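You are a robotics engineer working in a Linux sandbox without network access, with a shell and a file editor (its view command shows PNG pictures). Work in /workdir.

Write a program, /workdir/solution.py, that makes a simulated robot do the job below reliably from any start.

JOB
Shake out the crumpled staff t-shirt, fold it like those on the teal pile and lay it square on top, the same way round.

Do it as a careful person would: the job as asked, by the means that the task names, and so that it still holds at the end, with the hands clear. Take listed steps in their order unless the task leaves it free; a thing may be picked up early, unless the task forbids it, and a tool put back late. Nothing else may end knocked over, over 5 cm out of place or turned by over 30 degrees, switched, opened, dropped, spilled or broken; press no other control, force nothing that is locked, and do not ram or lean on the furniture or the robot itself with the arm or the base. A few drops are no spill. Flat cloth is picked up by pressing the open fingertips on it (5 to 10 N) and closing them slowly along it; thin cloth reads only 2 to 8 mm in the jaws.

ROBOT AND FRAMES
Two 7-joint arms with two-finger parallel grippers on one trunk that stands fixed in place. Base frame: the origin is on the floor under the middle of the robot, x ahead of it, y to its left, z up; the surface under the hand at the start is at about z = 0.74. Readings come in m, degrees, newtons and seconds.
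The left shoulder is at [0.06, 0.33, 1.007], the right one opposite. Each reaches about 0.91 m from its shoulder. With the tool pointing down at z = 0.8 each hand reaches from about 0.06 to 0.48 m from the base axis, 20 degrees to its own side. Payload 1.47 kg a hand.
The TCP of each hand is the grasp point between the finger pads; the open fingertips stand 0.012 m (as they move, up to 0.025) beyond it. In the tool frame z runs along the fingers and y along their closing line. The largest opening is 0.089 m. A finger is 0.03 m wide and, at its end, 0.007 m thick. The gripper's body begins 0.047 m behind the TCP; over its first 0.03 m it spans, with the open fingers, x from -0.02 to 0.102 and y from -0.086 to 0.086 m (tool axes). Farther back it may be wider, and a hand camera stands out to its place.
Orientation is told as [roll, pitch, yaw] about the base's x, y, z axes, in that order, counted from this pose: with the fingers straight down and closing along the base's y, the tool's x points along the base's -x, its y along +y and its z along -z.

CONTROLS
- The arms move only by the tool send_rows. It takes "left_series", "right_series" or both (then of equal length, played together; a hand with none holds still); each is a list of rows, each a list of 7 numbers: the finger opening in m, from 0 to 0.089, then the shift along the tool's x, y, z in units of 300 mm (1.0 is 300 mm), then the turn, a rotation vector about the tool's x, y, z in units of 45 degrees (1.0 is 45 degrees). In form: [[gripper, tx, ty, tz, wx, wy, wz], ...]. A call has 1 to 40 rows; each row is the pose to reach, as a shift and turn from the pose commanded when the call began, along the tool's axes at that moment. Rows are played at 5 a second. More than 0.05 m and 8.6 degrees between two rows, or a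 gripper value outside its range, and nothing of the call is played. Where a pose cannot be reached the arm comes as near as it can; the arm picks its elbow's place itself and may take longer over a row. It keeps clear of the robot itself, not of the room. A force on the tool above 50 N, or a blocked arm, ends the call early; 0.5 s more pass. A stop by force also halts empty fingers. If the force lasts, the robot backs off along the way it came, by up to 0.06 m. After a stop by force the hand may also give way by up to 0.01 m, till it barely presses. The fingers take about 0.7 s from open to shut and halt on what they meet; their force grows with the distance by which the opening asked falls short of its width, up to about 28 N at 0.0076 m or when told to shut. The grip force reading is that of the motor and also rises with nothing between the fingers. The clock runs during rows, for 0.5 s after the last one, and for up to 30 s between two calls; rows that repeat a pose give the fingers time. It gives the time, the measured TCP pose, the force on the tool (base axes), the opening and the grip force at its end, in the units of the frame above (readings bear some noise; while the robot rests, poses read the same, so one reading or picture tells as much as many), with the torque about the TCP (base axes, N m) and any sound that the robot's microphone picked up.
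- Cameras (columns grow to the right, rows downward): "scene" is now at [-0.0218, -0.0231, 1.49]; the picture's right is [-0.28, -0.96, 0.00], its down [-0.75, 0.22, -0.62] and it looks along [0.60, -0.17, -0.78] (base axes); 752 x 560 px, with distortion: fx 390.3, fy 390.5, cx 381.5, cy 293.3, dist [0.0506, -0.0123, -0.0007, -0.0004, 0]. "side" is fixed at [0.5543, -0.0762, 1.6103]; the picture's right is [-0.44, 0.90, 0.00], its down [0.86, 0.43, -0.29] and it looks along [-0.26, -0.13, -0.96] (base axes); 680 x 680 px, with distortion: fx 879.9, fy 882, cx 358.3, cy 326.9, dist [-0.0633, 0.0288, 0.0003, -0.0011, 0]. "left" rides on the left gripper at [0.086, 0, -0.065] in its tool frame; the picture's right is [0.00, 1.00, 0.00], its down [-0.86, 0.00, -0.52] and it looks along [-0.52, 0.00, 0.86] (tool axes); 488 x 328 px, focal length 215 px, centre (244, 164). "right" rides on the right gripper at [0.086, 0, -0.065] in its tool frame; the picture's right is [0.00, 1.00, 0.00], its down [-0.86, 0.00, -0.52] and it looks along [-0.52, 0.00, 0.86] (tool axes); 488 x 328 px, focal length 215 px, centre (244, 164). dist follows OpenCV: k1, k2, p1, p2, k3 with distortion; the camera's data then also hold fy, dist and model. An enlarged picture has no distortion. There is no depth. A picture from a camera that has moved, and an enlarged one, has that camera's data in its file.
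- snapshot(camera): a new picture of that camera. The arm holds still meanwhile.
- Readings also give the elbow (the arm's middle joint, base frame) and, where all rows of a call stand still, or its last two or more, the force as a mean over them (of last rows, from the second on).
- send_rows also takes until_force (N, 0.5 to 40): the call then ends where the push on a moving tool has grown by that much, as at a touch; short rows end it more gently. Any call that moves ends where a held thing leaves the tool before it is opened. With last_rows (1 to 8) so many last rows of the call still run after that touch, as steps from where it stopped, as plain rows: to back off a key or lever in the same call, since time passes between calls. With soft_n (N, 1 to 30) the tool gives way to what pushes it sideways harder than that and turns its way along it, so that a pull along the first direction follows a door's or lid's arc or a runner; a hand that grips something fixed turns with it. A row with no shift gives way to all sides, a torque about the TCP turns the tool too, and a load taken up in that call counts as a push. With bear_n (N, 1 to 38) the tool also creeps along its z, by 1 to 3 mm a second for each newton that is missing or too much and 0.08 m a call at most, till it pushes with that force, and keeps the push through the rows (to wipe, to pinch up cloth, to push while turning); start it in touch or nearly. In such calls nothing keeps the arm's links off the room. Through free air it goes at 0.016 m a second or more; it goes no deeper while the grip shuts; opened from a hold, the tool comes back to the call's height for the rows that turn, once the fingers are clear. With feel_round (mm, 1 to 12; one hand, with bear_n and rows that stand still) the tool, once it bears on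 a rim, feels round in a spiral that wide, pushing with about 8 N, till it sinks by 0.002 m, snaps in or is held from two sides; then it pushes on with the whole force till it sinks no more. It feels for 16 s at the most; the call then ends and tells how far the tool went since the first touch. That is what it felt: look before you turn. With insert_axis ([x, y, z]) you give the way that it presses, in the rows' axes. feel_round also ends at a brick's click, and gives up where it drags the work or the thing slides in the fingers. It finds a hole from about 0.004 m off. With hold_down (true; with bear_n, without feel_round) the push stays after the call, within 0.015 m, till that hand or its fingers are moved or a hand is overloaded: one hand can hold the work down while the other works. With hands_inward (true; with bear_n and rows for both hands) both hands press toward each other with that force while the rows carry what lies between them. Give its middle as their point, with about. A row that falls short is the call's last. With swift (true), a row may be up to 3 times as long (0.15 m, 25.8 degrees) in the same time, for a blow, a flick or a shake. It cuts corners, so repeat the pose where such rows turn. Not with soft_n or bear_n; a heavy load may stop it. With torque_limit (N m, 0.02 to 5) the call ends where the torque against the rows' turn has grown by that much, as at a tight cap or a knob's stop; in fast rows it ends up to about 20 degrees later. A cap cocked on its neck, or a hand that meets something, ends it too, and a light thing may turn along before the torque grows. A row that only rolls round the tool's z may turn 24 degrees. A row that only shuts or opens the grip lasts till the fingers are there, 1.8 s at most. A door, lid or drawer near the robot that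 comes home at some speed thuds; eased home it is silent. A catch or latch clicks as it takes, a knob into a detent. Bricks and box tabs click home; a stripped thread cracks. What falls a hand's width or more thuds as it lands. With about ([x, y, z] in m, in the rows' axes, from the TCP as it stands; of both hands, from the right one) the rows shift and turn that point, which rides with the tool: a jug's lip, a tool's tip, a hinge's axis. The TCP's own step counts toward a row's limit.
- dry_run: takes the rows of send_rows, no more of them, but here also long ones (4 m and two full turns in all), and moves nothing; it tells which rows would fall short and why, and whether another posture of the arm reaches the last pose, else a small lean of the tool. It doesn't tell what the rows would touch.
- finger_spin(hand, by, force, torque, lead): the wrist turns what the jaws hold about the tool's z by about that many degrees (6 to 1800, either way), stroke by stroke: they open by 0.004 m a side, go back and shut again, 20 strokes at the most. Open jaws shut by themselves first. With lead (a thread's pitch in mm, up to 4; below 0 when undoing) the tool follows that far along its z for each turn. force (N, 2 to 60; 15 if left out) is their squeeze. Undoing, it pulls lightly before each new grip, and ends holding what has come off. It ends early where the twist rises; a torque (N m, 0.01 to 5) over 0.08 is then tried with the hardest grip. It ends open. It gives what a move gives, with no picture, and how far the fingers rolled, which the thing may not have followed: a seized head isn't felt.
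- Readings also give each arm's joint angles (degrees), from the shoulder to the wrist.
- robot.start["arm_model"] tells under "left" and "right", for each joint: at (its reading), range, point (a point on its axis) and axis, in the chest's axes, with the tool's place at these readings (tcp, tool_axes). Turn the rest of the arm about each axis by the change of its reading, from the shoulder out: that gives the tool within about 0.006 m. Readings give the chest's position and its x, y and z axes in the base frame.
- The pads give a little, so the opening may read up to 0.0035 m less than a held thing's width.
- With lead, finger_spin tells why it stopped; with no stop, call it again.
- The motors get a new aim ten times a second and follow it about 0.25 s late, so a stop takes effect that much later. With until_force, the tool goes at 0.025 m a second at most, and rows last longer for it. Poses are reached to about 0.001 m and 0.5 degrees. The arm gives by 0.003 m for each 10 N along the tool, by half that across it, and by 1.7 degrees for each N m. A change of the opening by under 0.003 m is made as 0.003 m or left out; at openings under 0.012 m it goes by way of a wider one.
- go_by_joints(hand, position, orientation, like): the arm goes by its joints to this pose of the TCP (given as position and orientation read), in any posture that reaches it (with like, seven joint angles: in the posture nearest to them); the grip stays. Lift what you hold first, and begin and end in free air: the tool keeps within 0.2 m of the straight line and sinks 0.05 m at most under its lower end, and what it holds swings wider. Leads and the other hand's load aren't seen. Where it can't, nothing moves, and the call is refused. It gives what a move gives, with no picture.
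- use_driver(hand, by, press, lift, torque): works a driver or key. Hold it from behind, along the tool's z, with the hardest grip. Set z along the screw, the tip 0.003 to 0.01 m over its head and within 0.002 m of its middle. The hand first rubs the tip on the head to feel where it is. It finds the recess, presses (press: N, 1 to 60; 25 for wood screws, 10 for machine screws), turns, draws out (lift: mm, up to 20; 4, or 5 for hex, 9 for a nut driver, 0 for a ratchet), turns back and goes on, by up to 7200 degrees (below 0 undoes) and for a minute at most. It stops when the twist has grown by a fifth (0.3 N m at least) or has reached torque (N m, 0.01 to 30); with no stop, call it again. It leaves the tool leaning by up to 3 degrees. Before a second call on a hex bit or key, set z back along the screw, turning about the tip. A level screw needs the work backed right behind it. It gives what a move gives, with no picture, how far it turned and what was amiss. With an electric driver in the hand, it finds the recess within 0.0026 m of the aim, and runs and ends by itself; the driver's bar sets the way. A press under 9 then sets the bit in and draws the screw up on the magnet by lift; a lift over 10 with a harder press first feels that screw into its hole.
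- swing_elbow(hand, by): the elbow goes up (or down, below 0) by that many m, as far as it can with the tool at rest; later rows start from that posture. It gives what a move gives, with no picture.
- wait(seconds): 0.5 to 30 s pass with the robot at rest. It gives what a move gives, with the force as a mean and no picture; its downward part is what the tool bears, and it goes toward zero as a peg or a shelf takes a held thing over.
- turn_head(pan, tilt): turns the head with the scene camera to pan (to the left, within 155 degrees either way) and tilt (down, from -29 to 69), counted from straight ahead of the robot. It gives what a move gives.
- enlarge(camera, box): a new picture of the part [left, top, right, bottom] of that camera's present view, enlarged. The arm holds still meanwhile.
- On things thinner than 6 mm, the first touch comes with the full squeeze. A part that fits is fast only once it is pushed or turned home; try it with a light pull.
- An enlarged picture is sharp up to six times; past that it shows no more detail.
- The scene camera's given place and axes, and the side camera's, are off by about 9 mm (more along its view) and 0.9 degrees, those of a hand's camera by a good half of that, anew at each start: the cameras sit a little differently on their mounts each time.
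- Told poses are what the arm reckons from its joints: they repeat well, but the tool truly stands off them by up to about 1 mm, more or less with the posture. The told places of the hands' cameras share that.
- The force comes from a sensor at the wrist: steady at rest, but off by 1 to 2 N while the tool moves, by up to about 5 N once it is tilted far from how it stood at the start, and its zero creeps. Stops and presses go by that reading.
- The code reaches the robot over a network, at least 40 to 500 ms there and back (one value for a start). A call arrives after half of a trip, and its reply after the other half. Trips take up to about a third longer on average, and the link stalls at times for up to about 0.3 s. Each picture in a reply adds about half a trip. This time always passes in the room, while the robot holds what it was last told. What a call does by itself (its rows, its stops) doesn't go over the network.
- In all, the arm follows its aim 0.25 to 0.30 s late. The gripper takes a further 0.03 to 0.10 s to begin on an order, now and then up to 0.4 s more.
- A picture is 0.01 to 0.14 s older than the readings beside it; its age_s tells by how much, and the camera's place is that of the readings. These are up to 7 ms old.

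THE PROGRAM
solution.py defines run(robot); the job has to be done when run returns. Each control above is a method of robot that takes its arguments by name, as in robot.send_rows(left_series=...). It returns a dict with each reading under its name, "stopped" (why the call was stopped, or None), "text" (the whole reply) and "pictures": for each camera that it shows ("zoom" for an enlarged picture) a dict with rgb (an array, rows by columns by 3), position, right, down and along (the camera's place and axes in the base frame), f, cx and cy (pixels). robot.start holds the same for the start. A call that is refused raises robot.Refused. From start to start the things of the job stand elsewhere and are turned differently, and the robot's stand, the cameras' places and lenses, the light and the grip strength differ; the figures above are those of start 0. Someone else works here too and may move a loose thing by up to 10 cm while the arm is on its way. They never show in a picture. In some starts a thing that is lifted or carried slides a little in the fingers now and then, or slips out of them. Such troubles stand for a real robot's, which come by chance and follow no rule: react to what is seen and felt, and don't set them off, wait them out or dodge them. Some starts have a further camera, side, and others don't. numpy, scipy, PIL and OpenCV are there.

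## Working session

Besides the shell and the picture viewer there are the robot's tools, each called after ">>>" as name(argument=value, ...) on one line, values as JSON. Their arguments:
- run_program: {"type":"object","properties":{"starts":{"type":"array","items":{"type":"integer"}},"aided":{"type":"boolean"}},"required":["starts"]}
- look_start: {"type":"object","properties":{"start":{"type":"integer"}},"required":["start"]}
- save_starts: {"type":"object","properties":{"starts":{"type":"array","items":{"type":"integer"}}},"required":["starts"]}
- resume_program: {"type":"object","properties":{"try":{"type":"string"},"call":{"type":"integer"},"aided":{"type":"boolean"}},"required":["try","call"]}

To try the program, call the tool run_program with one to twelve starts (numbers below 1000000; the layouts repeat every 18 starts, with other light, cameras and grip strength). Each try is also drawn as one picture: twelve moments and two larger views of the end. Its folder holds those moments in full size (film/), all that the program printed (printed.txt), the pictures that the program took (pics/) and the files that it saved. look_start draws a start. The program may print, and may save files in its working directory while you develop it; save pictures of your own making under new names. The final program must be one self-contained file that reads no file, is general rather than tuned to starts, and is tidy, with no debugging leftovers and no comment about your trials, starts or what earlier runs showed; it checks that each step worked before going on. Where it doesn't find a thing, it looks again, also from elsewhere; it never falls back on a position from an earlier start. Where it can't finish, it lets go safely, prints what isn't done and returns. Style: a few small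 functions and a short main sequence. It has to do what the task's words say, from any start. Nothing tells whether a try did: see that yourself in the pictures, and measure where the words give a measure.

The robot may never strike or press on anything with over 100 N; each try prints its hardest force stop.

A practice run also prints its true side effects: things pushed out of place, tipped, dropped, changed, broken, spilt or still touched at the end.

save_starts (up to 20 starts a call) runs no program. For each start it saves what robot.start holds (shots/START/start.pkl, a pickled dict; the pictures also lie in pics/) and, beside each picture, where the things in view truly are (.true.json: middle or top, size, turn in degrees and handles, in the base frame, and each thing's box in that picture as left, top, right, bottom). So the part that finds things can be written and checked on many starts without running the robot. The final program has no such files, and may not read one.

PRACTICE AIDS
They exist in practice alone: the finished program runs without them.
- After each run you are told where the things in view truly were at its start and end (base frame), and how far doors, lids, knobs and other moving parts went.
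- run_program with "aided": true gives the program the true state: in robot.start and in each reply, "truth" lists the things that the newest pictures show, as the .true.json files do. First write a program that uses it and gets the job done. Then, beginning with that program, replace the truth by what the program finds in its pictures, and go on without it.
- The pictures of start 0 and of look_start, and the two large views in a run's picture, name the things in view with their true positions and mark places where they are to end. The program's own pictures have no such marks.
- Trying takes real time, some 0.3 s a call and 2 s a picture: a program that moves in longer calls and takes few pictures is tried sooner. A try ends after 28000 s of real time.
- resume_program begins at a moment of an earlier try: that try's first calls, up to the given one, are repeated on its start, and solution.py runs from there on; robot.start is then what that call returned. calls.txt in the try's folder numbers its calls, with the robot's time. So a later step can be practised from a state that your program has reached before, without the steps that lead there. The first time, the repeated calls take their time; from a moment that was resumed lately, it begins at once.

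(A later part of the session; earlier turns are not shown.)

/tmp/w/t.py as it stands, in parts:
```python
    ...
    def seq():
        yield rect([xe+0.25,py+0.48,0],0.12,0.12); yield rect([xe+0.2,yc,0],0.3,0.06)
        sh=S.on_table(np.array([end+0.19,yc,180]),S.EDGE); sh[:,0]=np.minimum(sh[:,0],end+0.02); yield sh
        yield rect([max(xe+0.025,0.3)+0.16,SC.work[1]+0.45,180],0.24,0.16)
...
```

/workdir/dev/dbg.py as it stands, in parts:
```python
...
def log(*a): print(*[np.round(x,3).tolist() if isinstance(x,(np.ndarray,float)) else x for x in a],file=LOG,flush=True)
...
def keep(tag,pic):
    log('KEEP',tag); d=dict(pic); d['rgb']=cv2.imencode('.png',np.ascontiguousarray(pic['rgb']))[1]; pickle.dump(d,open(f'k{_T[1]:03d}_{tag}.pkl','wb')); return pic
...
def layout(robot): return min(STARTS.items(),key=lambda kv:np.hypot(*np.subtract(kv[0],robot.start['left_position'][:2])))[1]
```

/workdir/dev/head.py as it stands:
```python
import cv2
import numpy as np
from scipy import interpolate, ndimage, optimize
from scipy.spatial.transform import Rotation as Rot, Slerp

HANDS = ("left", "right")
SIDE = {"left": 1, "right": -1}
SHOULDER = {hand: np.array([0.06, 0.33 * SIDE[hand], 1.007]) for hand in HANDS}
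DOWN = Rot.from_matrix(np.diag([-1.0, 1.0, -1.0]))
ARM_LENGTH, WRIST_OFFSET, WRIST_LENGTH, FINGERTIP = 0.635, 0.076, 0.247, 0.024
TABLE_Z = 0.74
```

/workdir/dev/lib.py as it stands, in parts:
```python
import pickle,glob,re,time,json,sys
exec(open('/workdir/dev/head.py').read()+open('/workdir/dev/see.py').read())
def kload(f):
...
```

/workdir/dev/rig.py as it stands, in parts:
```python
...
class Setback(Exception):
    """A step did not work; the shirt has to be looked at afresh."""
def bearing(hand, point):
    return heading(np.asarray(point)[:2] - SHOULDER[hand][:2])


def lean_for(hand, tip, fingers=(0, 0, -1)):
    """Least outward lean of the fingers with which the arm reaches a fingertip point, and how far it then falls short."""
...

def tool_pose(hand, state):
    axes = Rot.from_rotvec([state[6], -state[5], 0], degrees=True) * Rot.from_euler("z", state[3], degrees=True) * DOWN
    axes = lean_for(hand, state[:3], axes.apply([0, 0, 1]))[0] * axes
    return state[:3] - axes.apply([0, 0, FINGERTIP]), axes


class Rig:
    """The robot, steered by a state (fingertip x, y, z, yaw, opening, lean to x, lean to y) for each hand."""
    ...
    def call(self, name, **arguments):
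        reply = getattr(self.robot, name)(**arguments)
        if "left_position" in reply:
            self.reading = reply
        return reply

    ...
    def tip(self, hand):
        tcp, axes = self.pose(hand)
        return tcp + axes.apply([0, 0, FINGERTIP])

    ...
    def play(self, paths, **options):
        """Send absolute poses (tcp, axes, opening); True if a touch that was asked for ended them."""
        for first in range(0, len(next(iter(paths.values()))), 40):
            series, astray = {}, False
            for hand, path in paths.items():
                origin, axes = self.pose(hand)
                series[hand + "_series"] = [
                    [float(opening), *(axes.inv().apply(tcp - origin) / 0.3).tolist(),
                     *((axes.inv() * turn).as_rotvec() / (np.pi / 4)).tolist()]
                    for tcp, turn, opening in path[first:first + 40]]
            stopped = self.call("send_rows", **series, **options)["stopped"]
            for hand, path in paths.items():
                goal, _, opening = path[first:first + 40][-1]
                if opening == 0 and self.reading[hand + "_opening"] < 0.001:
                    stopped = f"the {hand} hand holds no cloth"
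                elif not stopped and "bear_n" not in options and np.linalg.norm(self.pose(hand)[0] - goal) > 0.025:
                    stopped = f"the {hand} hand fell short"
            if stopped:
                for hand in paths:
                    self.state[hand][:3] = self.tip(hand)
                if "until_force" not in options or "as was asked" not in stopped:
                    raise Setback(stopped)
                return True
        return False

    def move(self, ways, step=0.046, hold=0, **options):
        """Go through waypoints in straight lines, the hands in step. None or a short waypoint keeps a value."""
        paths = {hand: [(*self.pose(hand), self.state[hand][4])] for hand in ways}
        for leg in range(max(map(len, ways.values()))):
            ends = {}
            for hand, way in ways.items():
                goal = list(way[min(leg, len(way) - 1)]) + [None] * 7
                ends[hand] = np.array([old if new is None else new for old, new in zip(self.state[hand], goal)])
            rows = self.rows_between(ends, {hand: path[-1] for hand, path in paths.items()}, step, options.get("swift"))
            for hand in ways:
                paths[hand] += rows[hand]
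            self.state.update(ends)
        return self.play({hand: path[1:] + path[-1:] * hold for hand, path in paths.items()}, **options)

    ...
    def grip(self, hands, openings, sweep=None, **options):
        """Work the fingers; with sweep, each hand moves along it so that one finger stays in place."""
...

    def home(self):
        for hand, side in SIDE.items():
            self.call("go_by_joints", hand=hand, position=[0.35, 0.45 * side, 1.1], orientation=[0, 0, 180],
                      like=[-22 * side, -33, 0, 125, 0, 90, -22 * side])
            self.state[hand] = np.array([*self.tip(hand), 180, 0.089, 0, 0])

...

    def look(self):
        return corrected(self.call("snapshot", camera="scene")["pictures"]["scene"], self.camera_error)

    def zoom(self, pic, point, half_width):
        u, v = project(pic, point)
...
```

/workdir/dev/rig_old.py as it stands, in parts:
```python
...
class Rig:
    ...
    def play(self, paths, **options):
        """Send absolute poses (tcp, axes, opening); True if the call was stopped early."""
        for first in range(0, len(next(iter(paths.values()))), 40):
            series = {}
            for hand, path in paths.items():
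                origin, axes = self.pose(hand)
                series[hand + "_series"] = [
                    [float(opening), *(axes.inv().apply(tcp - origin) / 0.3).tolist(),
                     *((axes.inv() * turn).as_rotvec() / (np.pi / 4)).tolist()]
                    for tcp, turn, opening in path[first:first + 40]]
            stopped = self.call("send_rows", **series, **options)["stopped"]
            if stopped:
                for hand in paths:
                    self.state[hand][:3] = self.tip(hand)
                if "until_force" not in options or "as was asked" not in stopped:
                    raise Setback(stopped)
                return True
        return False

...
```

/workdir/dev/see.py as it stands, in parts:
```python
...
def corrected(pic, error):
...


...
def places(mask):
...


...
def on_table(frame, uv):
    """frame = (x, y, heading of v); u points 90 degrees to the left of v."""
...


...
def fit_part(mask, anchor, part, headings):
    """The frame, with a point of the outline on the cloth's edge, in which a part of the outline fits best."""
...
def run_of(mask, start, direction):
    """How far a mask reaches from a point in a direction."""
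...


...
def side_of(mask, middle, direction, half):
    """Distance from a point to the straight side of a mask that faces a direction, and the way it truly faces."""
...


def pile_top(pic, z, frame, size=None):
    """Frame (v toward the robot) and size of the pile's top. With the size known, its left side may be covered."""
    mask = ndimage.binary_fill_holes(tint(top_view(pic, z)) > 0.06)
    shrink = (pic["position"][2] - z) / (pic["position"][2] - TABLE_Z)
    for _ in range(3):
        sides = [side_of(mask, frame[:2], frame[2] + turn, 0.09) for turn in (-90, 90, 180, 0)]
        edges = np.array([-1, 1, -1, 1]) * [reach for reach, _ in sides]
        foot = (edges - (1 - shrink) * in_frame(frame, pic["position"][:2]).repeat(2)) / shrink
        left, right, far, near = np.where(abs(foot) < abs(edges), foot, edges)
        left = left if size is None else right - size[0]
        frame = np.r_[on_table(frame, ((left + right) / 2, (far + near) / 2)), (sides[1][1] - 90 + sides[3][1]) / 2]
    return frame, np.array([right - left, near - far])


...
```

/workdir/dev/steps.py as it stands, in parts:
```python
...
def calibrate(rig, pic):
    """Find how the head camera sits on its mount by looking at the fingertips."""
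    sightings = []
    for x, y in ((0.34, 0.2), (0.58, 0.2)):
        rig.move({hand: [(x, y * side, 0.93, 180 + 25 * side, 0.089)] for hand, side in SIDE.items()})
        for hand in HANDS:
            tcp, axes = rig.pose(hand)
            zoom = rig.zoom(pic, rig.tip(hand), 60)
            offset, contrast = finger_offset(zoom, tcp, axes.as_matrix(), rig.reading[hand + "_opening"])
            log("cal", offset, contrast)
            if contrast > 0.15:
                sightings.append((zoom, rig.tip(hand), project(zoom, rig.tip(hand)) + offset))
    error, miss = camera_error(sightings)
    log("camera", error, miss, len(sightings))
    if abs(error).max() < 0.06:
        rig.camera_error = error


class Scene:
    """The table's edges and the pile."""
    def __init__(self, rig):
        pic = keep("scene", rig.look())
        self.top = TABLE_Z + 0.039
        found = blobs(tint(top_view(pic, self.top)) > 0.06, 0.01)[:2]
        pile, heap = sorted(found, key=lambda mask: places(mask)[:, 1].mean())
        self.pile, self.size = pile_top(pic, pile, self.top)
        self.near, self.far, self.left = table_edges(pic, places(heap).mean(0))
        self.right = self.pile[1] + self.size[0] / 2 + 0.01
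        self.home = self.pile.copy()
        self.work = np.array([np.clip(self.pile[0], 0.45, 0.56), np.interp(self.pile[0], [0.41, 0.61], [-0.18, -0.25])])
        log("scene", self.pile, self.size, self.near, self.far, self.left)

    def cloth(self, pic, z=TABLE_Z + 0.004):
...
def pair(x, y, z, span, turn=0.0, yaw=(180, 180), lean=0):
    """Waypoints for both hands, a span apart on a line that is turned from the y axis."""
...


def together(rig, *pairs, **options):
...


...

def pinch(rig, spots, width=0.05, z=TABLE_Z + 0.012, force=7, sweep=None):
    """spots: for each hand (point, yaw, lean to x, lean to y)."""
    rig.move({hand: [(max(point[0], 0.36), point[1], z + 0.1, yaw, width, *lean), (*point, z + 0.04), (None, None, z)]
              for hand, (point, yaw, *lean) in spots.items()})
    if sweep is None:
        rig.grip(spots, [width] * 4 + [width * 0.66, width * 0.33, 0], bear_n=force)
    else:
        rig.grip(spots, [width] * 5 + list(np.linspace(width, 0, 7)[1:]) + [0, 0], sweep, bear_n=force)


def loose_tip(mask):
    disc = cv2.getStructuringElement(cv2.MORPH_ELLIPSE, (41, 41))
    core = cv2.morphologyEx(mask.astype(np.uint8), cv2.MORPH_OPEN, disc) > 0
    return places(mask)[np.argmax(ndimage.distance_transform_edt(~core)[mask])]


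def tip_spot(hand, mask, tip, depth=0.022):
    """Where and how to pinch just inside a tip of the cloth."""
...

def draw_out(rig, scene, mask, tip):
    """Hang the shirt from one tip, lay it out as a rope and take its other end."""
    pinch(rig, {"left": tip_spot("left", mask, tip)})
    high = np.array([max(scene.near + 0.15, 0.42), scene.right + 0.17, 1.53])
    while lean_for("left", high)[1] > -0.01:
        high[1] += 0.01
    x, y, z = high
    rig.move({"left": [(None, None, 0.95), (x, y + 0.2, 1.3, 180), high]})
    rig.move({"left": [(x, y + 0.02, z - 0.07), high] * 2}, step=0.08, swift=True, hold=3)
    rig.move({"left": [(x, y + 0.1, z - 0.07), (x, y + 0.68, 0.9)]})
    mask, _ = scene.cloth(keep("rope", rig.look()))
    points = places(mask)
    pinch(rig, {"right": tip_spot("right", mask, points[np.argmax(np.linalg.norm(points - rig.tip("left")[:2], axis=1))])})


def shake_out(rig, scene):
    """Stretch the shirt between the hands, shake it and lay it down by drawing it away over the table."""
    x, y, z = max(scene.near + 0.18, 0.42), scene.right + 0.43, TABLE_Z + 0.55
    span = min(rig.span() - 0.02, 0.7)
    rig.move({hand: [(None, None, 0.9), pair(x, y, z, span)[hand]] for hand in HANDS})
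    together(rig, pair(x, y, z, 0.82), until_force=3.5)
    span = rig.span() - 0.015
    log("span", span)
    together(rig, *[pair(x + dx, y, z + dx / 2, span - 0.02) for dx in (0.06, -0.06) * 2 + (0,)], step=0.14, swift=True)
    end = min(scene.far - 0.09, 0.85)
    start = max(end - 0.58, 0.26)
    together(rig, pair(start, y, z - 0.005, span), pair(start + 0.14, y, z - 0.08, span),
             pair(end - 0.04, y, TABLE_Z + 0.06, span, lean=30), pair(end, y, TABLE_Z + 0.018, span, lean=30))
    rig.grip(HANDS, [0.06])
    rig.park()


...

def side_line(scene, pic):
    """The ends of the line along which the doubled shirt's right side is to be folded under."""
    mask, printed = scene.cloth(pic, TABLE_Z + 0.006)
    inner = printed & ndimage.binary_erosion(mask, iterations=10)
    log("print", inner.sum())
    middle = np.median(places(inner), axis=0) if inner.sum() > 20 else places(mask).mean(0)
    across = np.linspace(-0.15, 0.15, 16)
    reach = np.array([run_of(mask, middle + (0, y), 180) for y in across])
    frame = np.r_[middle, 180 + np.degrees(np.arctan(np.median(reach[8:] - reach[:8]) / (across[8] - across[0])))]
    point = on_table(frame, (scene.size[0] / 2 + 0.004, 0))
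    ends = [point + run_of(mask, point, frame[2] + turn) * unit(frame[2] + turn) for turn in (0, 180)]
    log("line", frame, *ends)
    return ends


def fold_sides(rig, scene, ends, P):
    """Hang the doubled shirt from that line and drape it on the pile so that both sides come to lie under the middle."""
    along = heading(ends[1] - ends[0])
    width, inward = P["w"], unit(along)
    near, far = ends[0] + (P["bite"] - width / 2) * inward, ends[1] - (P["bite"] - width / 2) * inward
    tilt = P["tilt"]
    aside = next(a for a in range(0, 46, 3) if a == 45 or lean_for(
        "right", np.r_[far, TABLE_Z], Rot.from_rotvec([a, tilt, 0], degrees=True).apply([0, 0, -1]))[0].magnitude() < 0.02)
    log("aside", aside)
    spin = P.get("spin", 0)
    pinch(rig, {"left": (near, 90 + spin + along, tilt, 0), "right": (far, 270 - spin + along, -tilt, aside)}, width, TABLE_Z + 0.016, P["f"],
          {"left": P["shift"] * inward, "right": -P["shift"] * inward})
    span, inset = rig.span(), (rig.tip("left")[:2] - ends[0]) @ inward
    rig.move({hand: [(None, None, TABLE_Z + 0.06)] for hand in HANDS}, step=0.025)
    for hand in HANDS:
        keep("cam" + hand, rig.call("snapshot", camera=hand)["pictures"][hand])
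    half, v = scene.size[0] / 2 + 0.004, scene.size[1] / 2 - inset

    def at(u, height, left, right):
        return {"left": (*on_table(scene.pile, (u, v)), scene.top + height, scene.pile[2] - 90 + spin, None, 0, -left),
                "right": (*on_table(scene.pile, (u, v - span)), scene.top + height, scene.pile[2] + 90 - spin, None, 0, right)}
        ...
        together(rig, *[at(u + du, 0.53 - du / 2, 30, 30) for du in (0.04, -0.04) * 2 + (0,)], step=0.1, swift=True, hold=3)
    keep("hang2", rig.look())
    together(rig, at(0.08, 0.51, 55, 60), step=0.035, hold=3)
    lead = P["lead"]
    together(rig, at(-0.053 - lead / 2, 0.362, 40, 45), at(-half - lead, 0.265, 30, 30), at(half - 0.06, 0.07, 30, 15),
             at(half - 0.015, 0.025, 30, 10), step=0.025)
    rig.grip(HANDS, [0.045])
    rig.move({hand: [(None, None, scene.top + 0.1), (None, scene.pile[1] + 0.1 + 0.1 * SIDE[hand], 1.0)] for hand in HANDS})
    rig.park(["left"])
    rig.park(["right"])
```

View /workdir/dev/m.png

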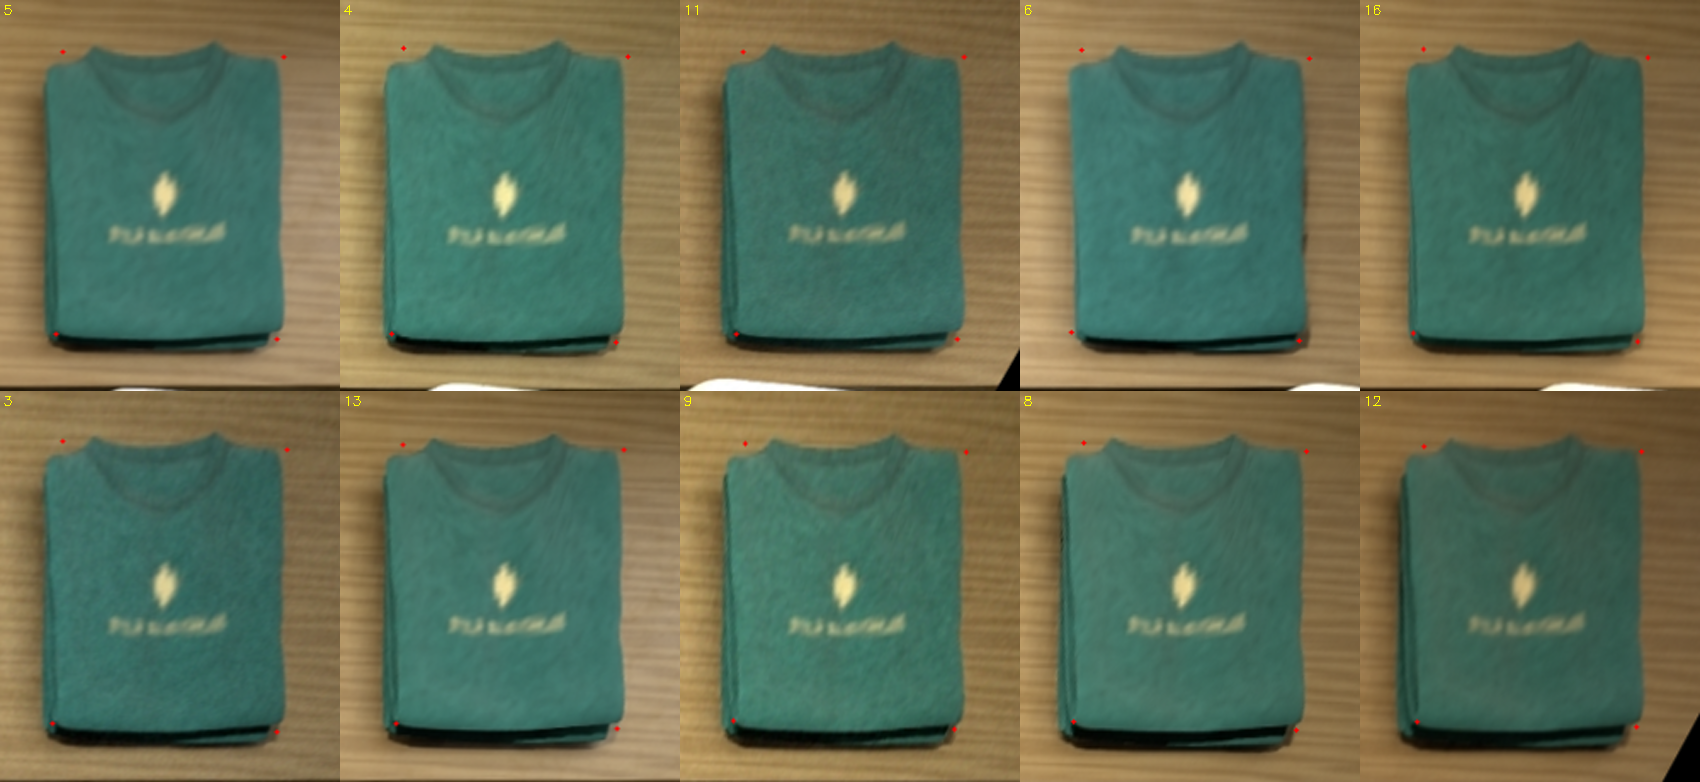

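```bash
cd /workdir && python3 - <<'E'
import re
s=open('dev/see.py').read()
s=s.replace("""        sides = [side_of(mask, frame[:2], frame[2] + turn, 0.09) for turn in (-90, 90, 180, 0)]
""","""        sides = [side_of(mask, frame[:2], frame[2] + turn, half) for turn, half in ((-90, 0.12), (90, 0.12), (180, 0.09), (0, 0.09))]
""").replace("(sides[1][1] - 90 + sides[3][1]) / 2]","sides[1][1] - 90]")
open('dev/see.py','w').write(s)

s=open('dev/rig.py').read()
s=s.replace("""        for leg in range(max(map(len, ways.values()))):
""","""        for leg, length in enumerate(np.broadcast_to(step, max(map(len, ways.values())))):
""").replace("for hand, path in paths.items()}, step, options","for hand, path in paths.items()}, length, options")
s=s.replace("            series, astray = {}, False\n","            series = {}\n")
a=s.index("    def home(self):"); b=s.index("    def look(self):")
s=s[:a]+'''    def by_joints(self, hand, position, orientation, yaw):
        """Go to a pose in the posture with the elbow upright."""
        side, turn = SIDE[hand], bearing(hand, position)
        self.call("go_by_joints", hand=hand, position=position, orientation=orientation,
                  like=[-side * turn, -33, 0, 125, 0, 90, side * (yaw - 180 - turn)])

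    def home(self):
        for hand, side in SIDE.items():
            self.by_joints(hand, [0.35, 0.45 * side, 1.1], [0, 0, 180], 180)
            self.state[hand] = np.array([*self.tip(hand), 180, 0.089, 0, 0])

    def untwist(self, hands):
        for hand in hands:
            if abs(self.reading[hand + "_joint angles"][2]) > 20:
                try:
                    self.by_joints(hand, self.reading[hand + "_position"], self.reading[hand + "_orientation"], self.state[hand][3])
                except self.robot.Refused:
                    log("untwist refused", hand)

    def park(self, hands=HANDS):
        self.move({hand: [(None, None, max(self.state[hand][2], 0.88)),
                          (max(self.state[hand][0], 0.35), None, max(self.state[hand][2], 0.92)),
                          (0.22, 0.6 * SIDE[hand], 1.08, 180 + 30 * SIDE[hand], 0.05, 0, 0)] for hand in hands})
        self.untwist(hands)

'''+s[b:]
s=s.replace('''def tool_pose(hand, state):''','''def lean_aside(hand, point, forward=0):
    """Least sideways lean of the fingers with which the arm reaches a point on the table."""
    for aside in np.arange(0, 46, 3) * np.sign(point[1] - SHOULDER[hand][1]):
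        fingers = Rot.from_rotvec([aside, -forward, 0], degrees=True).apply([0, 0, -1])
        if lean_for(hand, np.r_[point, TABLE_Z], fingers)[0].magnitude() < 0.02:
            break
    return aside


def tool_pose(hand, state):''')
open('dev/rig.py','w').write(s)

s=open('dev/steps.py').read()
s=s.replace("pile_top(pic, pile, self.top)","pile_top(pic, self.top, np.r_[places(pile).mean(0), 180])")
a=s.index("def pinch("); b=s.index("def loose_tip")
s=s[:a]+'''def pinch(rig, spots, width=0.05, z=TABLE_Z + 0.012, force=7, sweep=None):
    """spots: for each hand (point, yaw, lean to x, lean to y)."""
    rig.move({hand: [(max(point[0], 0.36), point[1], z + 0.12, yaw, width, *lean)] for hand, (point, yaw, *lean) in spots.items()})
    rig.untwist(spots)
    rig.move({hand: [(*point, z + 0.04), (None, None, z)] for hand, (point, *_) in spots.items()})
    if sweep is None:
        rig.grip(spots, [width] * 4 + [width * 0.66, width * 0.33, 0], bear_n=force)
    else:
        rig.grip(spots, [width] * 5 + list(np.linspace(width, 0, 7)[1:]) + [0, 0], sweep, bear_n=force)


'''+s[b:]
a=s.index("def draw_out("); b=s.index("def side_line")
s=s[:a]+'''def take(rig, scene, hand, choose, tag):
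    """Pinch the tip of the cloth that choose picks from its mask; after a miss, look again and pinch farther in."""
    for depth in (0.022, 0.032, 0.045):
        mask, _ = scene.cloth(keep(tag, rig.look()))
        try:
            return pinch(rig, {hand: tip_spot(hand, mask, choose(mask), depth)})
        except Setback as reason:
            log("missed", reason)
            rig.grip([hand], [0.05])
            rig.park([hand])
    raise Setback(f"the {hand} hand gets no hold on the shirt")


def farthest(*weighted):
    """Chooses the point of a mask that is farthest from some (weight, point) pairs."""
    def choose(mask):
        points = places(mask)
        return points[np.argmax(sum(weight * np.linalg.norm(points - point[:2], axis=1) for weight, point in weighted))]
    return choose


def draw_out(rig, scene):
    """Hang the shirt from the left hand, lay it out as a rope and take its other end."""
    high = np.array([max(scene.near + 0.15, 0.42), scene.right + 0.17, 1.53])
    while lean_for("left", high)[1] > -0.01:
        high[1] += 0.01
    x, y, z = high
    rig.move({"left": [(None, None, max(rig.state["left"][2], 0.95)), (x, y + 0.2, 1.3, 180, None, 0, 0), high]})
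    rig.move({"left": [(x, y + 0.02, z - 0.07), high] * 2}, step=0.08, swift=True, hold=3)
    rig.move({"left": [(x, y + 0.1, z - 0.07), (x, y + 0.68, 0.9)]})
    take(rig, scene, "right", farthest((1, rig.tip("left"))), "rope")


def shake_out(rig, scene):
    """Stretch the shirt between the hands, shake it and draw it away onto the table; gives the span it had."""
    x, y, z = max(scene.near + 0.18, 0.42), scene.right + 0.43, TABLE_Z + 0.55
    span = min(rig.span() - 0.02, 0.7)
    rig.move({hand: [(None, None, 0.9), pair(x, y, z, span)[hand]] for hand in HANDS})
    together(rig, pair(x, y, z, 0.82), until_force=3.5)
    span = rig.span() - 0.015
    log("span", span)
    together(rig, *[pair(x + dx, y, z + dx / 2, span - 0.02) for dx in (0.06, -0.06) * 2 + (0,)], step=0.14, swift=True)
    end = min(scene.far - 0.09, 0.85)
    start = max(end - 0.58, 0.26)
    together(rig, pair(start, y, z - 0.005, span), pair(start + 0.14, y, z - 0.08, span),
             pair(end - 0.04, y, TABLE_Z + 0.06, span, lean=30), pair(end, y, TABLE_Z + 0.018, span, lean=30))
    return span


def spread(rig, scene):
    """Work the shirt until its body lies flat with the hem near; gives the frame of the body."""
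    for attempt in range(1):
        take(rig, scene, "left", loose_tip, "lay")
        draw_out(rig, scene)
        if shake_out(rig, scene) > 0.71:
            hem_corner = rig.tip("right")
            rig.grip(["right"], [0.06])
            rig.park(["right"])
            take(rig, scene, "right", farthest((1, rig.tip("left")), (0.6, hem_corner)), "diag")
            shake_out(rig, scene)
        rig.grip(HANDS, [0.06])
        rig.park()
        mask, _ = scene.cloth(keep("lay", rig.look()))
        frame, gap = fit_part(mask, 0.695, V > 0.485, range(150, 211, 3))
        seam = max(0.11 + run_of(~mask, on_table(frame, (u, 0.585)), frame[2] + 180) for u in (0.256, -0.256))
        log("hem", frame, gap, seam)
        if gap < 0.008:
            return np.r_[on_table(frame, (0, 0 if seam > 0.39 else 0.41 - seam)), frame[2]]
    raise Setback("the shirt does not come to lie flat")


def fold_in_half(rig, scene, frame, P):
    """Lift the shirt by its side seams at half length and lay it down doubled, the collar far and on top."""
    yaw, turn = (270, 90), frame[2] - 180
    left, right = on_table(frame, [(-0.22, P["mid"]), (0.22, P["mid"])])
    pinch(rig, {"left": (left, yaw[0] + turn, 0, 0), "right": (right, yaw[1] + turn, 0, 0)}, width=0.04)
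    span, (x, y) = rig.span() + 0.004, (left + right) / 2
    fold, aim = max(scene.near + 0.015, 0.26), min(scene.work[1] + 0.44, scene.left - 0.25)
    start = min(fold + 0.52, 0.855, scene.far - 0.11)

    def at(x, height, slack=0):
        return pair(x, aim, TABLE_Z + height, span - slack, 0, yaw)
    together(rig, pair(x, y, TABLE_Z + 0.1, span, turn, yaw), at(0.62, 0.45))
    together(rig, *[at(0.62 + dx, 0.45 + dx / 2, 0.01) for dx in (0.04, -0.04, 0)], step=0.1, swift=True, hold=3)
    down = [at(start - 0.15, 0.295), at(fold + 0.06, 0.055), at(fold + 0.012, 0.015)]
    if P["still"]:
        together(rig, at(start - 0.03, 0.41), at(start, 0.39), step=[0.035, 0.015], hold=6)
        keep("hang", rig.look())
        together(rig, *down, step=[P["step"], min(P["step"], 0.046), 0.03], swift=P["step"] > 0.046)
    else:
        together(rig, at(start, 0.39), *down, step=[0.04, P["step"], 0.046, 0.03], swift=P["step"] > 0.046)
    rig.grip(HANDS, [0.04])
    rig.park()
    log("half target", fold, aim, start)


def slide_pile(rig, scene, goal):
    """Push the pile sideways with the right hand's open fingers."""
    way = goal - scene.pile[:2]
    side = np.sign(way[1])
    way[0] = np.clip(way[0], -0.15 * abs(way[1]), 0.15 * abs(way[1]))
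    step = way / abs(way[1])
    touch = scene.pile[:2] + (0.012, 0) - (scene.size[0] / 2 + 0.025) * step

    def at(point, height=0):
        aside = lean_aside("right", point)
        return *point, TABLE_Z - 0.007 + 0.0003 * abs(aside) + height, 180 - 90 * side, 0.089, 0, aside
    rig.move({"right": [at(touch - 0.03 * step, 0.16)]})
    rig.untwist(["right"])
    rig.move({"right": [at(touch - 0.03 * step)]})
    rig.move({"right": [at(touch + share * way) for share in (0.3, 0.6, 1)]}, step=0.025)
    rig.move({"right": [at(touch + way - 0.02 * step, height) for height in (0.003, 0.16)]})
    rig.park(["right"])
    scene.pile[:2] += way


def find_pile(rig, scene, tag):
    pic = keep(tag, rig.look())
    scene.pile, _ = pile_top(pic, scene.top, scene.pile, scene.size)
    scene.right = scene.pile[1] + scene.size[0] / 2 + 0.01
    log("pile", scene.pile)
    return pic


'''+s[b:]
s=s.replace('''    across = np.linspace(-0.15, 0.15, 16)
    reach = np.array([run_of(mask, middle + (0, y), 180) for y in across])
    frame = np.r_[middle, 180 + np.degrees(np.arctan(np.median(reach[8:] - reach[:8]) / (across[8] - across[0])))]
''','''    frame = np.r_[middle, side_of(mask, middle, 180, 0.15)[1]]
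''')
a=s.index("    aside = next(a for"); b=s.index('    log("aside"')
s=s[:a]+'''    aside = lean_aside("right", far, -tilt)
'''+s[b:]
s=s.replace('''    spin = P.get("spin", 0)
''','').replace(" + spin","").replace(" - spin","")
s=s.replace('''{"left": P["shift"] * inward, "right": -P["shift"] * inward})
    span, inset = rig.span(), (rig''','''{"left": inward, "right": -inward})
    span, inset = rig.span() - P["slack"], (rig''')
s=s.replace('''    for hand in HANDS:
        keep("cam" + hand, rig.call("snapshot", camera=hand)["pictures"][hand])
''','''    keep("up", rig.look())
''')
s=s.replace('''    rig.park(["left"])
    rig.park(["right"])
''','''    rig.park()
''')
open('dev/steps.py','w').write(s)
E
cat > dev/e7.py <<'E'
def run(robot):
    g=Rig(robot); k=layout(robot); L=[5,4,1,11,6,16,3,2,13,9,8,12]; i=L.index(k) if k in L else 0
    t=[(0,.035,.05,7),(0,.045,.06,7),(5,.035,.05,7),(0,.055,.07,7),(5,.045,.06,10),(0,.035,.05,10),(0,.045,.06,10),(0,.028,.045,7),(5,.045,.06,7),(0,.04,.065,7),(0,.045,.06,7),(0,.035,.05,7)][i]
    P=dict(zip(('tilt','bite','w','f'),t),mid=0.36,still=(1,0,0,1)[i%4],step=(.035,.046,.08,.08)[i%4],shakes2=(i//2)%2,lead=(.03,.05,.04)[i%3],slack=0.003)
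    log(k,P)
    try:
        g.home(); g.call('turn_head',pan=0,tilt=56); calibrate(g,g.look()); g.park()
        sc=Scene(g)
        fr=spread(g,sc); fold_in_half(g,sc,fr,P); keep('half',g.look())
        slide_pile(g,sc,sc.work); pic=find_pile(g,sc,'pushed')
        fold_sides(g,sc,side_line(sc,pic),P)
        pic=keep('done',g.look()); keep('dz',corrected(g.zoom(pic,[*sc.pile[:2],sc.top],115),g.camera_error))
        slide_pile(g,sc,sc.home[:2]); keep('end',g.look())
    except Exception as e:
        log(traceback.format_exc()); print('EXC',repr(e)[:150]); keep('exc',g.look())
E
dev/mk.sh dev/head.py dev/see.py dev/rig.py dev/steps.py dev/dbg.py dev/e7.py; sed -n '/def side_line/,$p' dev/steps.py; cat dev/fake.py; cd /tmp/w && python3 t.py
```

```text
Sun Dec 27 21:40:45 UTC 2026
def side_line(scene, pic):
    """The ends of the line along which the doubled shirt's right side is to be folded under."""
    mask, printed = scene.cloth(pic, TABLE_Z + 0.006)
    inner = printed & ndimage.binary_erosion(mask, iterations=10)
    log("print", inner.sum())
    middle = np.median(places(inner), axis=0) if inner.sum() > 20 else places(mask).mean(0)
    frame = np.r_[middle, side_of(mask, middle, 180, 0.15)[1]]
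    point = on_table(frame, (scene.size[0] / 2 + 0.004, 0))
    ends = [point + run_of(mask, point, frame[2] + turn) * unit(frame[2] + turn) for turn in (0, 180)]
    log("line", frame, *ends)
    return ends


def fold_sides(rig, scene, ends, P):
    """Hang the doubled shirt from that line and drape it on the pile so that both sides come to lie under the middle."""
    along = heading(ends[1] - ends[0])
    width, inward = P["w"], unit(along)
    near, far = ends[0] + (P["bite"] - width / 2) * inward, ends[1] - (P["bite"] - width / 2) * inward
    tilt = P["tilt"]
    aside = lean_aside("right", far, -tilt)
    log("aside", aside)
    pinch(rig, {"left": (near, 90 + along, tilt, 0), "right": (far, 270 + along, -tilt, aside)}, width, TABLE_Z + 0.016, P["f"],
          {"left": inward, "right": -inward})
    span, inset = rig.span() - P["slack"], (rig.tip("left")[:2] - ends[0]) @ inward
    rig.move({hand: [(None, None, TABLE_Z + 0.06)] for hand in HANDS}, step=0.025)
    keep("up", rig.look())
    half, v = scene.size[0] / 2 + 0.004, scene.size[1] / 2 - inset

    def at(u, height, left, right):
        return {"left": (*on_table(scene.pile, (u, v)), scene.top + height, scene.pile[2] - 90, None, 0, -left),
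                "right": (*on_table(scene.pile, (u, v - span)), scene.top + height, scene.pile[2] + 90, None, 0, right)}
    u = in_frame(scene.pile, near)[0]
    together(rig, at(u - 0.08, 0.25, 15, 25), at(u, 0.53, 30, 30))
    if P["shakes2"]:
        together(rig, *[at(u + du, 0.53 - du / 2, 30, 30) for du in (0.04, -0.04) * 2 + (0,)], step=0.1, swift=True, hold=3)
    keep("hang2", rig.look())
    together(rig, at(0.08, 0.51, 55, 60), step=0.035, hold=3)
    lead = P["lead"]
    together(rig, at(-0.053 - lead / 2, 0.362, 40, 45), at(-half - lead, 0.265, 30, 30), at(half - 0.06, 0.07, 30, 15),
             at(half - 0.015, 0.025, 30, 10), step=0.025)
    rig.grip(HANDS, [0.045])
    rig.move({hand: [(None, None, scene.top + 0.1), (None, scene.pile[1] + 0.1 + 0.1 * SIDE[hand], 1.0)] for hand in HANDS})
    rig.park()
"""kinematic stand-in: checks row limits only"""
import numpy as np, pickle, json
from scipy.spatial.transform import Rotation as Rot
R0=np.diag([-1.,1.,-1.])
class Fake:
    class Refused(Exception): pass
    def __init__(s,k):
        s.start=pickle.load(open(f'/workdir/shots/{k}/start.pkl','rb')); s.start['truth']=json.load(open(f'/workdir/shots/{k}/pics/000_scene.true.json'))['things']
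        s.r=dict(s.start); s.r['text']=''
    def _r(s): return dict(s.r)
    def send_rows(s,left_series=None,right_series=None,swift=False,**kw):
        n=0
        for h,rows in (('left',left_series),('right',right_series)):
            if rows is None: continue
            rows=np.array(rows); n=len(rows); assert 1<=n<=40
            p=np.vstack([[0,0,0],rows[:,1:4]*0.3]); w=Rot.from_rotvec(np.vstack([[0,0,0],rows[:,4:]*np.pi/4])); k=3 if swift else 1
            assert np.linalg.norm(np.diff(p,axis=0),axis=1).max()<=0.05*k,np.linalg.norm(np.diff(p,axis=0),axis=1)
            assert np.degrees((w[:-1].inv()*w[1:]).magnitude()).max()<=8.6*k
            Q=Rot.from_euler('xyz',s.r[h+'_orientation'],degrees=True).as_matrix()@R0
            s.r[h+'_position']=(np.array(s.r[h+'_position'])+Q@p[-1]).tolist(); s.r[h+'_orientation']=Rot.from_matrix(Q@w[-1].as_matrix()@R0.T).as_euler('xyz',degrees=True).tolist()
            s.r[h+'_opening']=max(rows[-1,0],0.004)
        s.r['clock']=round(s.r['clock']+n*0.2+0.7,1); return s._r()
    def go_by_joints(s,hand,position,orientation,like=None):
        s.r[hand+'_position']=position; s.r[hand+'_orientation']=orientation; return s._r()
    def turn_head(s,**k): return s._r()
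    def wait(s,**k): return s._r()
    def snapshot(s,camera): return s._r()
    def enlarge(s,camera,box): r=s._r(); r['pictures']={'zoom':s.r['pictures'][camera]}; return r
EXC StopIteration()
5 110.9 {('base', 'take'): 0.004, ('base', 'fold_in_half'): 0.001} []
EXC StopIteration()
6 107.1 {('base', 'take'): -0.001, ('base', 'fold_in_half'): 0.001} []
EXC StopIteration()
16 108.6 {('base', 'take'): 0.005, ('base', 'fold_in_half'): 0.001} []
EXC StopIteration()
3 108.6 {('base', 'take'): 0.008, ('base', 'fold_in_half'): 0.003} []
EXC StopIteration()
2 110.7 {('base', 'take'): 0.005, ('base', 'fold_in_half'): 0.003} []
EXC StopIteration()
13 112.7 {('base', 'fold_in_half'): 0.004} []
EXC StopIteration()
9 109.4 {('base', 'fold_in_half'): 0.004} []
EXC StopIteration()
8 110.0 {} []
EXC StopIteration()
12 110.3 {} []
```

```bash
cd /tmp/w && sed -i 's|        sh=S.on_table(np.array(\[end+0.19,yc,180\]),S.EDGE)|        yield np.array([(end,yc+.38),(end,yc-.38),(end-.3,yc-.05),(end-.3,yc-.16),(end-.38,yc-.15),(end-.33,yc+.15)])\n&|' t.py && python3 t.py
```

```text
5 157.2 {('base', 'take'): 0.004, ('base', 'fold_in_half'): 0.001, ('base', 'fold_sides'): 0.006} ['aside 3.0\n']
6 153.0 {('base', 'take'): 0.003, ('base', 'fold_in_half'): 0.001, ('base', 'fold_sides'): 0.006} ['aside 9.0\n']
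16 154.7 {('base', 'fold_in_half'): 0.001, ('base', 'fold_sides'): 0.006} ['aside 3.0\n']
3 158.6 {('base', 'take'): 0.008, ('base', 'fold_in_half'): 0.003, ('base', 'fold_sides'): 0.005} ['aside 0.0\n']
2 161.1 {('base', 'take'): 0.005, ('base', 'fold_in_half'): 0.003, ('base', 'fold_sides'): 0.005} ['aside 0.0\n']
13 160.0 {('base', 'fold_in_half'): 0.004} ['aside 6.0\n']
9 156.5 {('base', 'fold_in_half'): 0.004} ['aside 0.0\n']
8 160.4 {} ['aside 9.0\n']
12 160.7 {} ['aside 36.0\n']
```

>>> run_program(starts=[41,40,37,47,42,52,39,38,49,45,44,48], aided=true)

```text
start 41: the program ran to its end; ended at 257 s after 94 calls; force stops 0; side effects: none; picture: runs/011_start41/film.png
truly, at the start (base frame, m): teal staff t-shirt middle [0.495, 0.028, 0.782], its own corners (two of the hem, then the upper outer ends) [[0.47, 0.086, 0.742], [0.404, 0.037, 0.741], [0.528, -0.036, 0.741], [0.401, 0.15, 0.741]], the middle of its top edge [0.522, 0.031, 0.748], 13% lying open; folded teal t-shirt middle [0.425, -0.424, 0.769], turned -89.0 degrees; folded teal t-shirt middle [0.431, -0.432, 0.749], turned -91.0 degrees
truly, at the end (base frame, m): teal staff t-shirt middle [0.429, -0.427, 0.794], its own corners (two of the hem, then the upper outer ends) [[0.573, -0.351, 0.781], [0.403, -0.379, 0.793], [0.404, -0.484, 0.79], [0.531, -0.44, 0.78]], the middle of its top edge [0.389, -0.296, 0.782], 27% lying open; folded teal t-shirt middle [0.434, -0.428, 0.769], turned -89.0 degrees; folded teal t-shirt middle [0.442, -0.427, 0.749], turned -91.0 degrees

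start 40: the program ran to its end; ended at 216 s after 81 calls; force stops 0; side effects: none; picture: runs/011_start40/film.png
truly, at the start (base frame, m): teal staff t-shirt middle [0.467, 0.002, 0.782], its own corners (two of the hem, then the upper outer ends) [[0.433, 0.055, 0.742], [0.376, -0.005, 0.741], [0.511, -0.056, 0.741], [0.354, 0.105, 0.741]], the middle of its top edge [0.494, 0.009, 0.748], 13% lying open; folded teal t-shirt middle [0.425, -0.424, 0.769], turned -89.0 degrees
truly, at the end (base frame, m): teal staff t-shirt middle [0.429, -0.428, 0.798], its own corners (two of the hem, then the upper outer ends) [[0.496, -0.482, 0.783], [0.544, -0.48, 0.781], [0.481, -0.401, 0.797], [0.523, -0.458, 0.78]], the middle of its top edge [0.606, -0.45, 0.781], 26% lying open; folded teal t-shirt middle [0.437, -0.427, 0.769], turned -89.0 degrees; folded teal t-shirt middle [0.444, -0.426, 0.749], turned -91.0 degrees

start 37: the program ran to its end; ended at 254 s after 89 calls; force stops 0; side effects: none; picture: runs/011_start37/film.png
truly, at the start (base frame, m): teal staff t-shirt middle [0.449, 0.064, 0.782], its own corners (two of the hem, then the upper outer ends) [[0.41, 0.113, 0.742], [0.36, 0.048, 0.741], [0.498, 0.011, 0.741], [0.326, 0.156, 0.741]], the middle of its top edge [0.475, 0.074, 0.748], 13% lying open; folded teal t-shirt middle [0.425, -0.424, 0.769], turned -89.0 degrees; folded teal t-shirt middle [0.431, -0.432, 0.749], turned -91.0 degrees
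truly, at the end (base frame, m): teal staff t-shirt middle [0.394, -0.416, 0.796], its own corners (two of the hem, then the upper outer ends) [[0.354, -0.473, 0.781], [0.283, -0.365, 0.799], [0.464, -0.414, 0.79], [0.522, -0.448, 0.78]], the middle of its top edge [0.617, -0.44, 0.781], 31% lying open; folded teal t-shirt middle [0.434, -0.43, 0.769], turned -90.0 degrees; folded teal t-shirt middle [0.442, -0.428, 0.749], turned -91.0 degrees

start 47: the program ran to its end; ended at 216 s after 80 calls; force stops 0; side effects: none; picture: runs/011_start47/film.png
truly, at the start (base frame, m): teal staff t-shirt middle [0.472, -0.066, 0.782], its own corners (two of the hem, then the upper outer ends) [[0.471, -0.003, 0.742], [0.391, -0.024, 0.741], [0.479, -0.137, 0.741], [0.43, 0.082, 0.741]], the middle of its top edge [0.499, -0.073, 0.748], 13% lying open
truly, at the end (base frame, m): teal staff t-shirt middle [0.406, -0.536, 0.793], its own corners (two of the hem, then the upper outer ends) [[0.474, -0.522, 0.784], [0.509, -0.604, 0.781], [0.415, -0.573, 0.792], [0.523, -0.527, 0.78]], the middle of its top edge [0.59, -0.556, 0.781], 31% lying open; folded teal t-shirt middle [0.428, -0.533, 0.769], turned -89.0 degrees; folded teal t-shirt middle [0.437, -0.53, 0.749], turned -91.0 degrees

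start 42: the program ran to its end; ended at 230 s after 79 calls; force stops 0; side effects: none; picture: runs/011_start42/film.png
truly, at the start (base frame, m): teal staff t-shirt middle [0.416, 0.263, 0.782], its own corners (two of the hem, then the upper outer ends) [[0.39, 0.32, 0.742], [0.325, 0.269, 0.741], [0.452, 0.2, 0.741], [0.319, 0.382, 0.741]], the middle of its top edge [0.444, 0.267, 0.748], 13% lying open; folded teal t-shirt middle [0.425, -0.224, 0.769], turned -89.0 degrees; folded teal t-shirt middle [0.431, -0.232, 0.749], turned -91.0 degrees
truly, at the end (base frame, m): teal staff t-shirt middle [0.399, -0.225, 0.791], its own corners (two of the hem, then the upper outer ends) [[0.502, -0.222, 0.781], [0.511, -0.301, 0.781], [0.428, -0.233, 0.793], [0.489, -0.224, 0.78]], the middle of its top edge [0.583, -0.255, 0.781], 31% lying open

start 52: the program ran to its end; ended at 200 s after 79 calls; force stops 0; side effects: none; picture: runs/011_start52/film.png
truly, at the start (base frame, m): teal staff t-shirt middle [0.493, 0.122, 0.782], its own corners (two of the hem, then the upper outer ends) [[0.459, 0.175, 0.742], [0.402, 0.115, 0.741], [0.536, 0.064, 0.741], [0.38, 0.226, 0.741]], the middle of its top edge [0.52, 0.129, 0.748], 13% lying open; folded teal t-shirt middle [0.425, -0.324, 0.769], turned -89.0 degrees; folded teal t-shirt middle [0.431, -0.332, 0.749], turned -91.0 degrees
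truly, at the end (base frame, m): teal staff t-shirt middle [0.369, -0.317, 0.798], its own corners (two of the hem, then the upper outer ends) [[0.285, -0.424, 0.781], [0.309, -0.284, 0.796], [0.425, -0.298, 0.785], [0.503, -0.351, 0.78]], the middle of its top edge [0.58, -0.333, 0.781], 29% lying open

start 39: the program ran to its end; ended at 148 s after 51 calls; force stops 0; side effects: staff shirt is still touched; picture: runs/011_start39/film.png
truly, at the start (base frame, m): teal staff t-shirt middle [0.511, -0.049, 0.782], its own corners (two of the hem, then the upper outer ends) [[0.499, 0.013, 0.742], [0.424, -0.022, 0.741], [0.53, -0.118, 0.741], [0.445, 0.09, 0.741]], the middle of its top edge [0.539, -0.052, 0.748], 13% lying open
truly, at the end (base frame, m): teal staff t-shirt middle [0.754, 0.083, 0.747], its own corners (two of the hem, then the upper outer ends) [[0.462, 0.319, 0.743], [0.461, -0.151, 0.744], [0.881, -0.224, 0.75], [0.887, 0.419, 0.763]], the middle of its top edge [0.745, 0.104, 0.746], 66% lying open; folded teal t-shirt middle [0.475, -0.474, 0.769], turned -89.0 degrees; folded teal t-shirt middle [0.481, -0.482, 0.749], turned -91.0 degrees
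EXC Setback('the right hand holds no cloth')

start 38: the program ran to its end; ended at 207 s after 79 calls; force stops 0; side effects: none; picture: runs/011_start38/film.png
truly, at the start (base frame, m): teal staff t-shirt middle [0.503, -0.037, 0.782], its own corners (two of the hem, then the upper outer ends) [[0.492, 0.025, 0.742], [0.417, -0.007, 0.741], [0.52, -0.107, 0.741], [0.44, 0.103, 0.741]], the middle of its top edge [0.53, -0.041, 0.748], 13% lying open
truly, at the end (base frame, m): teal staff t-shirt middle [0.448, -0.532, 0.792], its own corners (two of the hem, then the upper outer ends) [[0.516, -0.561, 0.785], [0.524, -0.614, 0.785], [0.468, -0.537, 0.793], [0.551, -0.545, 0.78]], the middle of its top edge [0.638, -0.551, 0.781], 31% lying open; folded teal t-shirt middle [0.472, -0.531, 0.769], turned -89.0 degrees; folded teal t-shirt middle [0.48, -0.53, 0.749], turned -91.0 degrees

start 49: the program ran to its end; ended at 156 s after 53 calls; force stops 0; side effects: staff shirt is still touched; picture: runs/011_start49/film.png
truly, at the start (base frame, m): teal staff t-shirt middle [0.557, -0.032, 0.782], its own corners (two of the hem, then the upper outer ends) [[0.527, 0.024, 0.742], [0.466, -0.033, 0.741], [0.597, -0.092, 0.741], [0.451, 0.079, 0.741]], the middle of its top edge [0.584, -0.026, 0.748], 13% lying open; folded teal t-shirt middle [0.525, -0.474, 0.769], turned -89.0 degrees; folded teal t-shirt middle [0.531, -0.482, 0.749], turned -91.0 degrees
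truly, at the end (base frame, m): teal staff t-shirt middle [0.761, 0.079, 0.754], its own corners (two of the hem, then the upper outer ends) [[0.479, 0.302, 0.742], [0.481, -0.15, 0.75], [0.801, -0.237, 0.753], [0.928, 0.399, 0.753]], the middle of its top edge [0.744, 0.104, 0.747], 62% lying open; folded teal t-shirt middle [0.525, -0.474, 0.769], turned -89.0 degrees; folded teal t-shirt middle [0.531, -0.482, 0.749], turned -91.0 degrees
EXC Setback('the left hand holds no cloth')

start 45: the program ran to its end; ended at 218 s after 77 calls; force stops 0; side effects: none; picture: runs/011_start45/film.png
truly, at the start (base frame, m): teal staff t-shirt middle [0.536, -0.155, 0.782], its own corners (two of the hem, then the upper outer ends) [[0.505, -0.101, 0.742], [0.445, -0.158, 0.741], [0.577, -0.215, 0.741], [0.429, -0.046, 0.741]], the middle of its top edge [0.563, -0.15, 0.748], 13% lying open
truly, at the end (base frame, m): teal staff t-shirt middle [0.466, -0.518, 0.797], its own corners (two of the hem, then the upper outer ends) [[0.435, -0.618, 0.781], [0.344, -0.462, 0.781], [0.525, -0.51, 0.784], [0.596, -0.57, 0.78]], the middle of its top edge [0.69, -0.54, 0.782], 30% lying open

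start 44: the program ran to its end; ended at 227 s after 79 calls; force stops 0; side effects: none; picture: runs/011_start44/film.png
truly, at the start (base frame, m): teal staff t-shirt middle [0.634, -0.169, 0.782], its own corners (two of the hem, then the upper outer ends) [[0.621, -0.107, 0.742], [0.547, -0.143, 0.741], [0.655, -0.238, 0.741], [0.565, -0.032, 0.741]], the middle of its top edge [0.662, -0.172, 0.748], 13% lying open
truly, at the end (base frame, m): teal staff t-shirt middle [0.539, -0.583, 0.795], its own corners (two of the hem, then the upper outer ends) [[0.619, -0.618, 0.781], [0.663, -0.663, 0.781], [0.579, -0.572, 0.787], [0.615, -0.612, 0.78]], the middle of its top edge [0.718, -0.591, 0.781], 27% lying open

start 48: the program ran to its end; ended at 215 s after 80 calls; force stops 0; side effects: none; picture: runs/011_start48/film.png
truly, at the start (base frame, m): teal staff t-shirt middle [0.654, -0.165, 0.782], its own corners (two of the hem, then the upper outer ends) [[0.649, -0.102, 0.742], [0.57, -0.128, 0.741], [0.664, -0.236, 0.741], [0.604, -0.02, 0.741]], the middle of its top edge [0.68, -0.171, 0.748], 13% lying open; folded teal t-shirt middle [0.625, -0.624, 0.769], turned -89.0 degrees; folded teal t-shirt middle [0.631, -0.632, 0.749], turned -91.0 degrees
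truly, at the end (base frame, m): teal staff t-shirt middle [0.542, -0.614, 0.797], its own corners (two of the hem, then the upper outer ends) [[0.479, -0.703, 0.781], [0.422, -0.532, 0.775], [0.629, -0.612, 0.79], [0.633, -0.655, 0.78]], the middle of its top edge [0.759, -0.617, 0.781], 30% lying open
```

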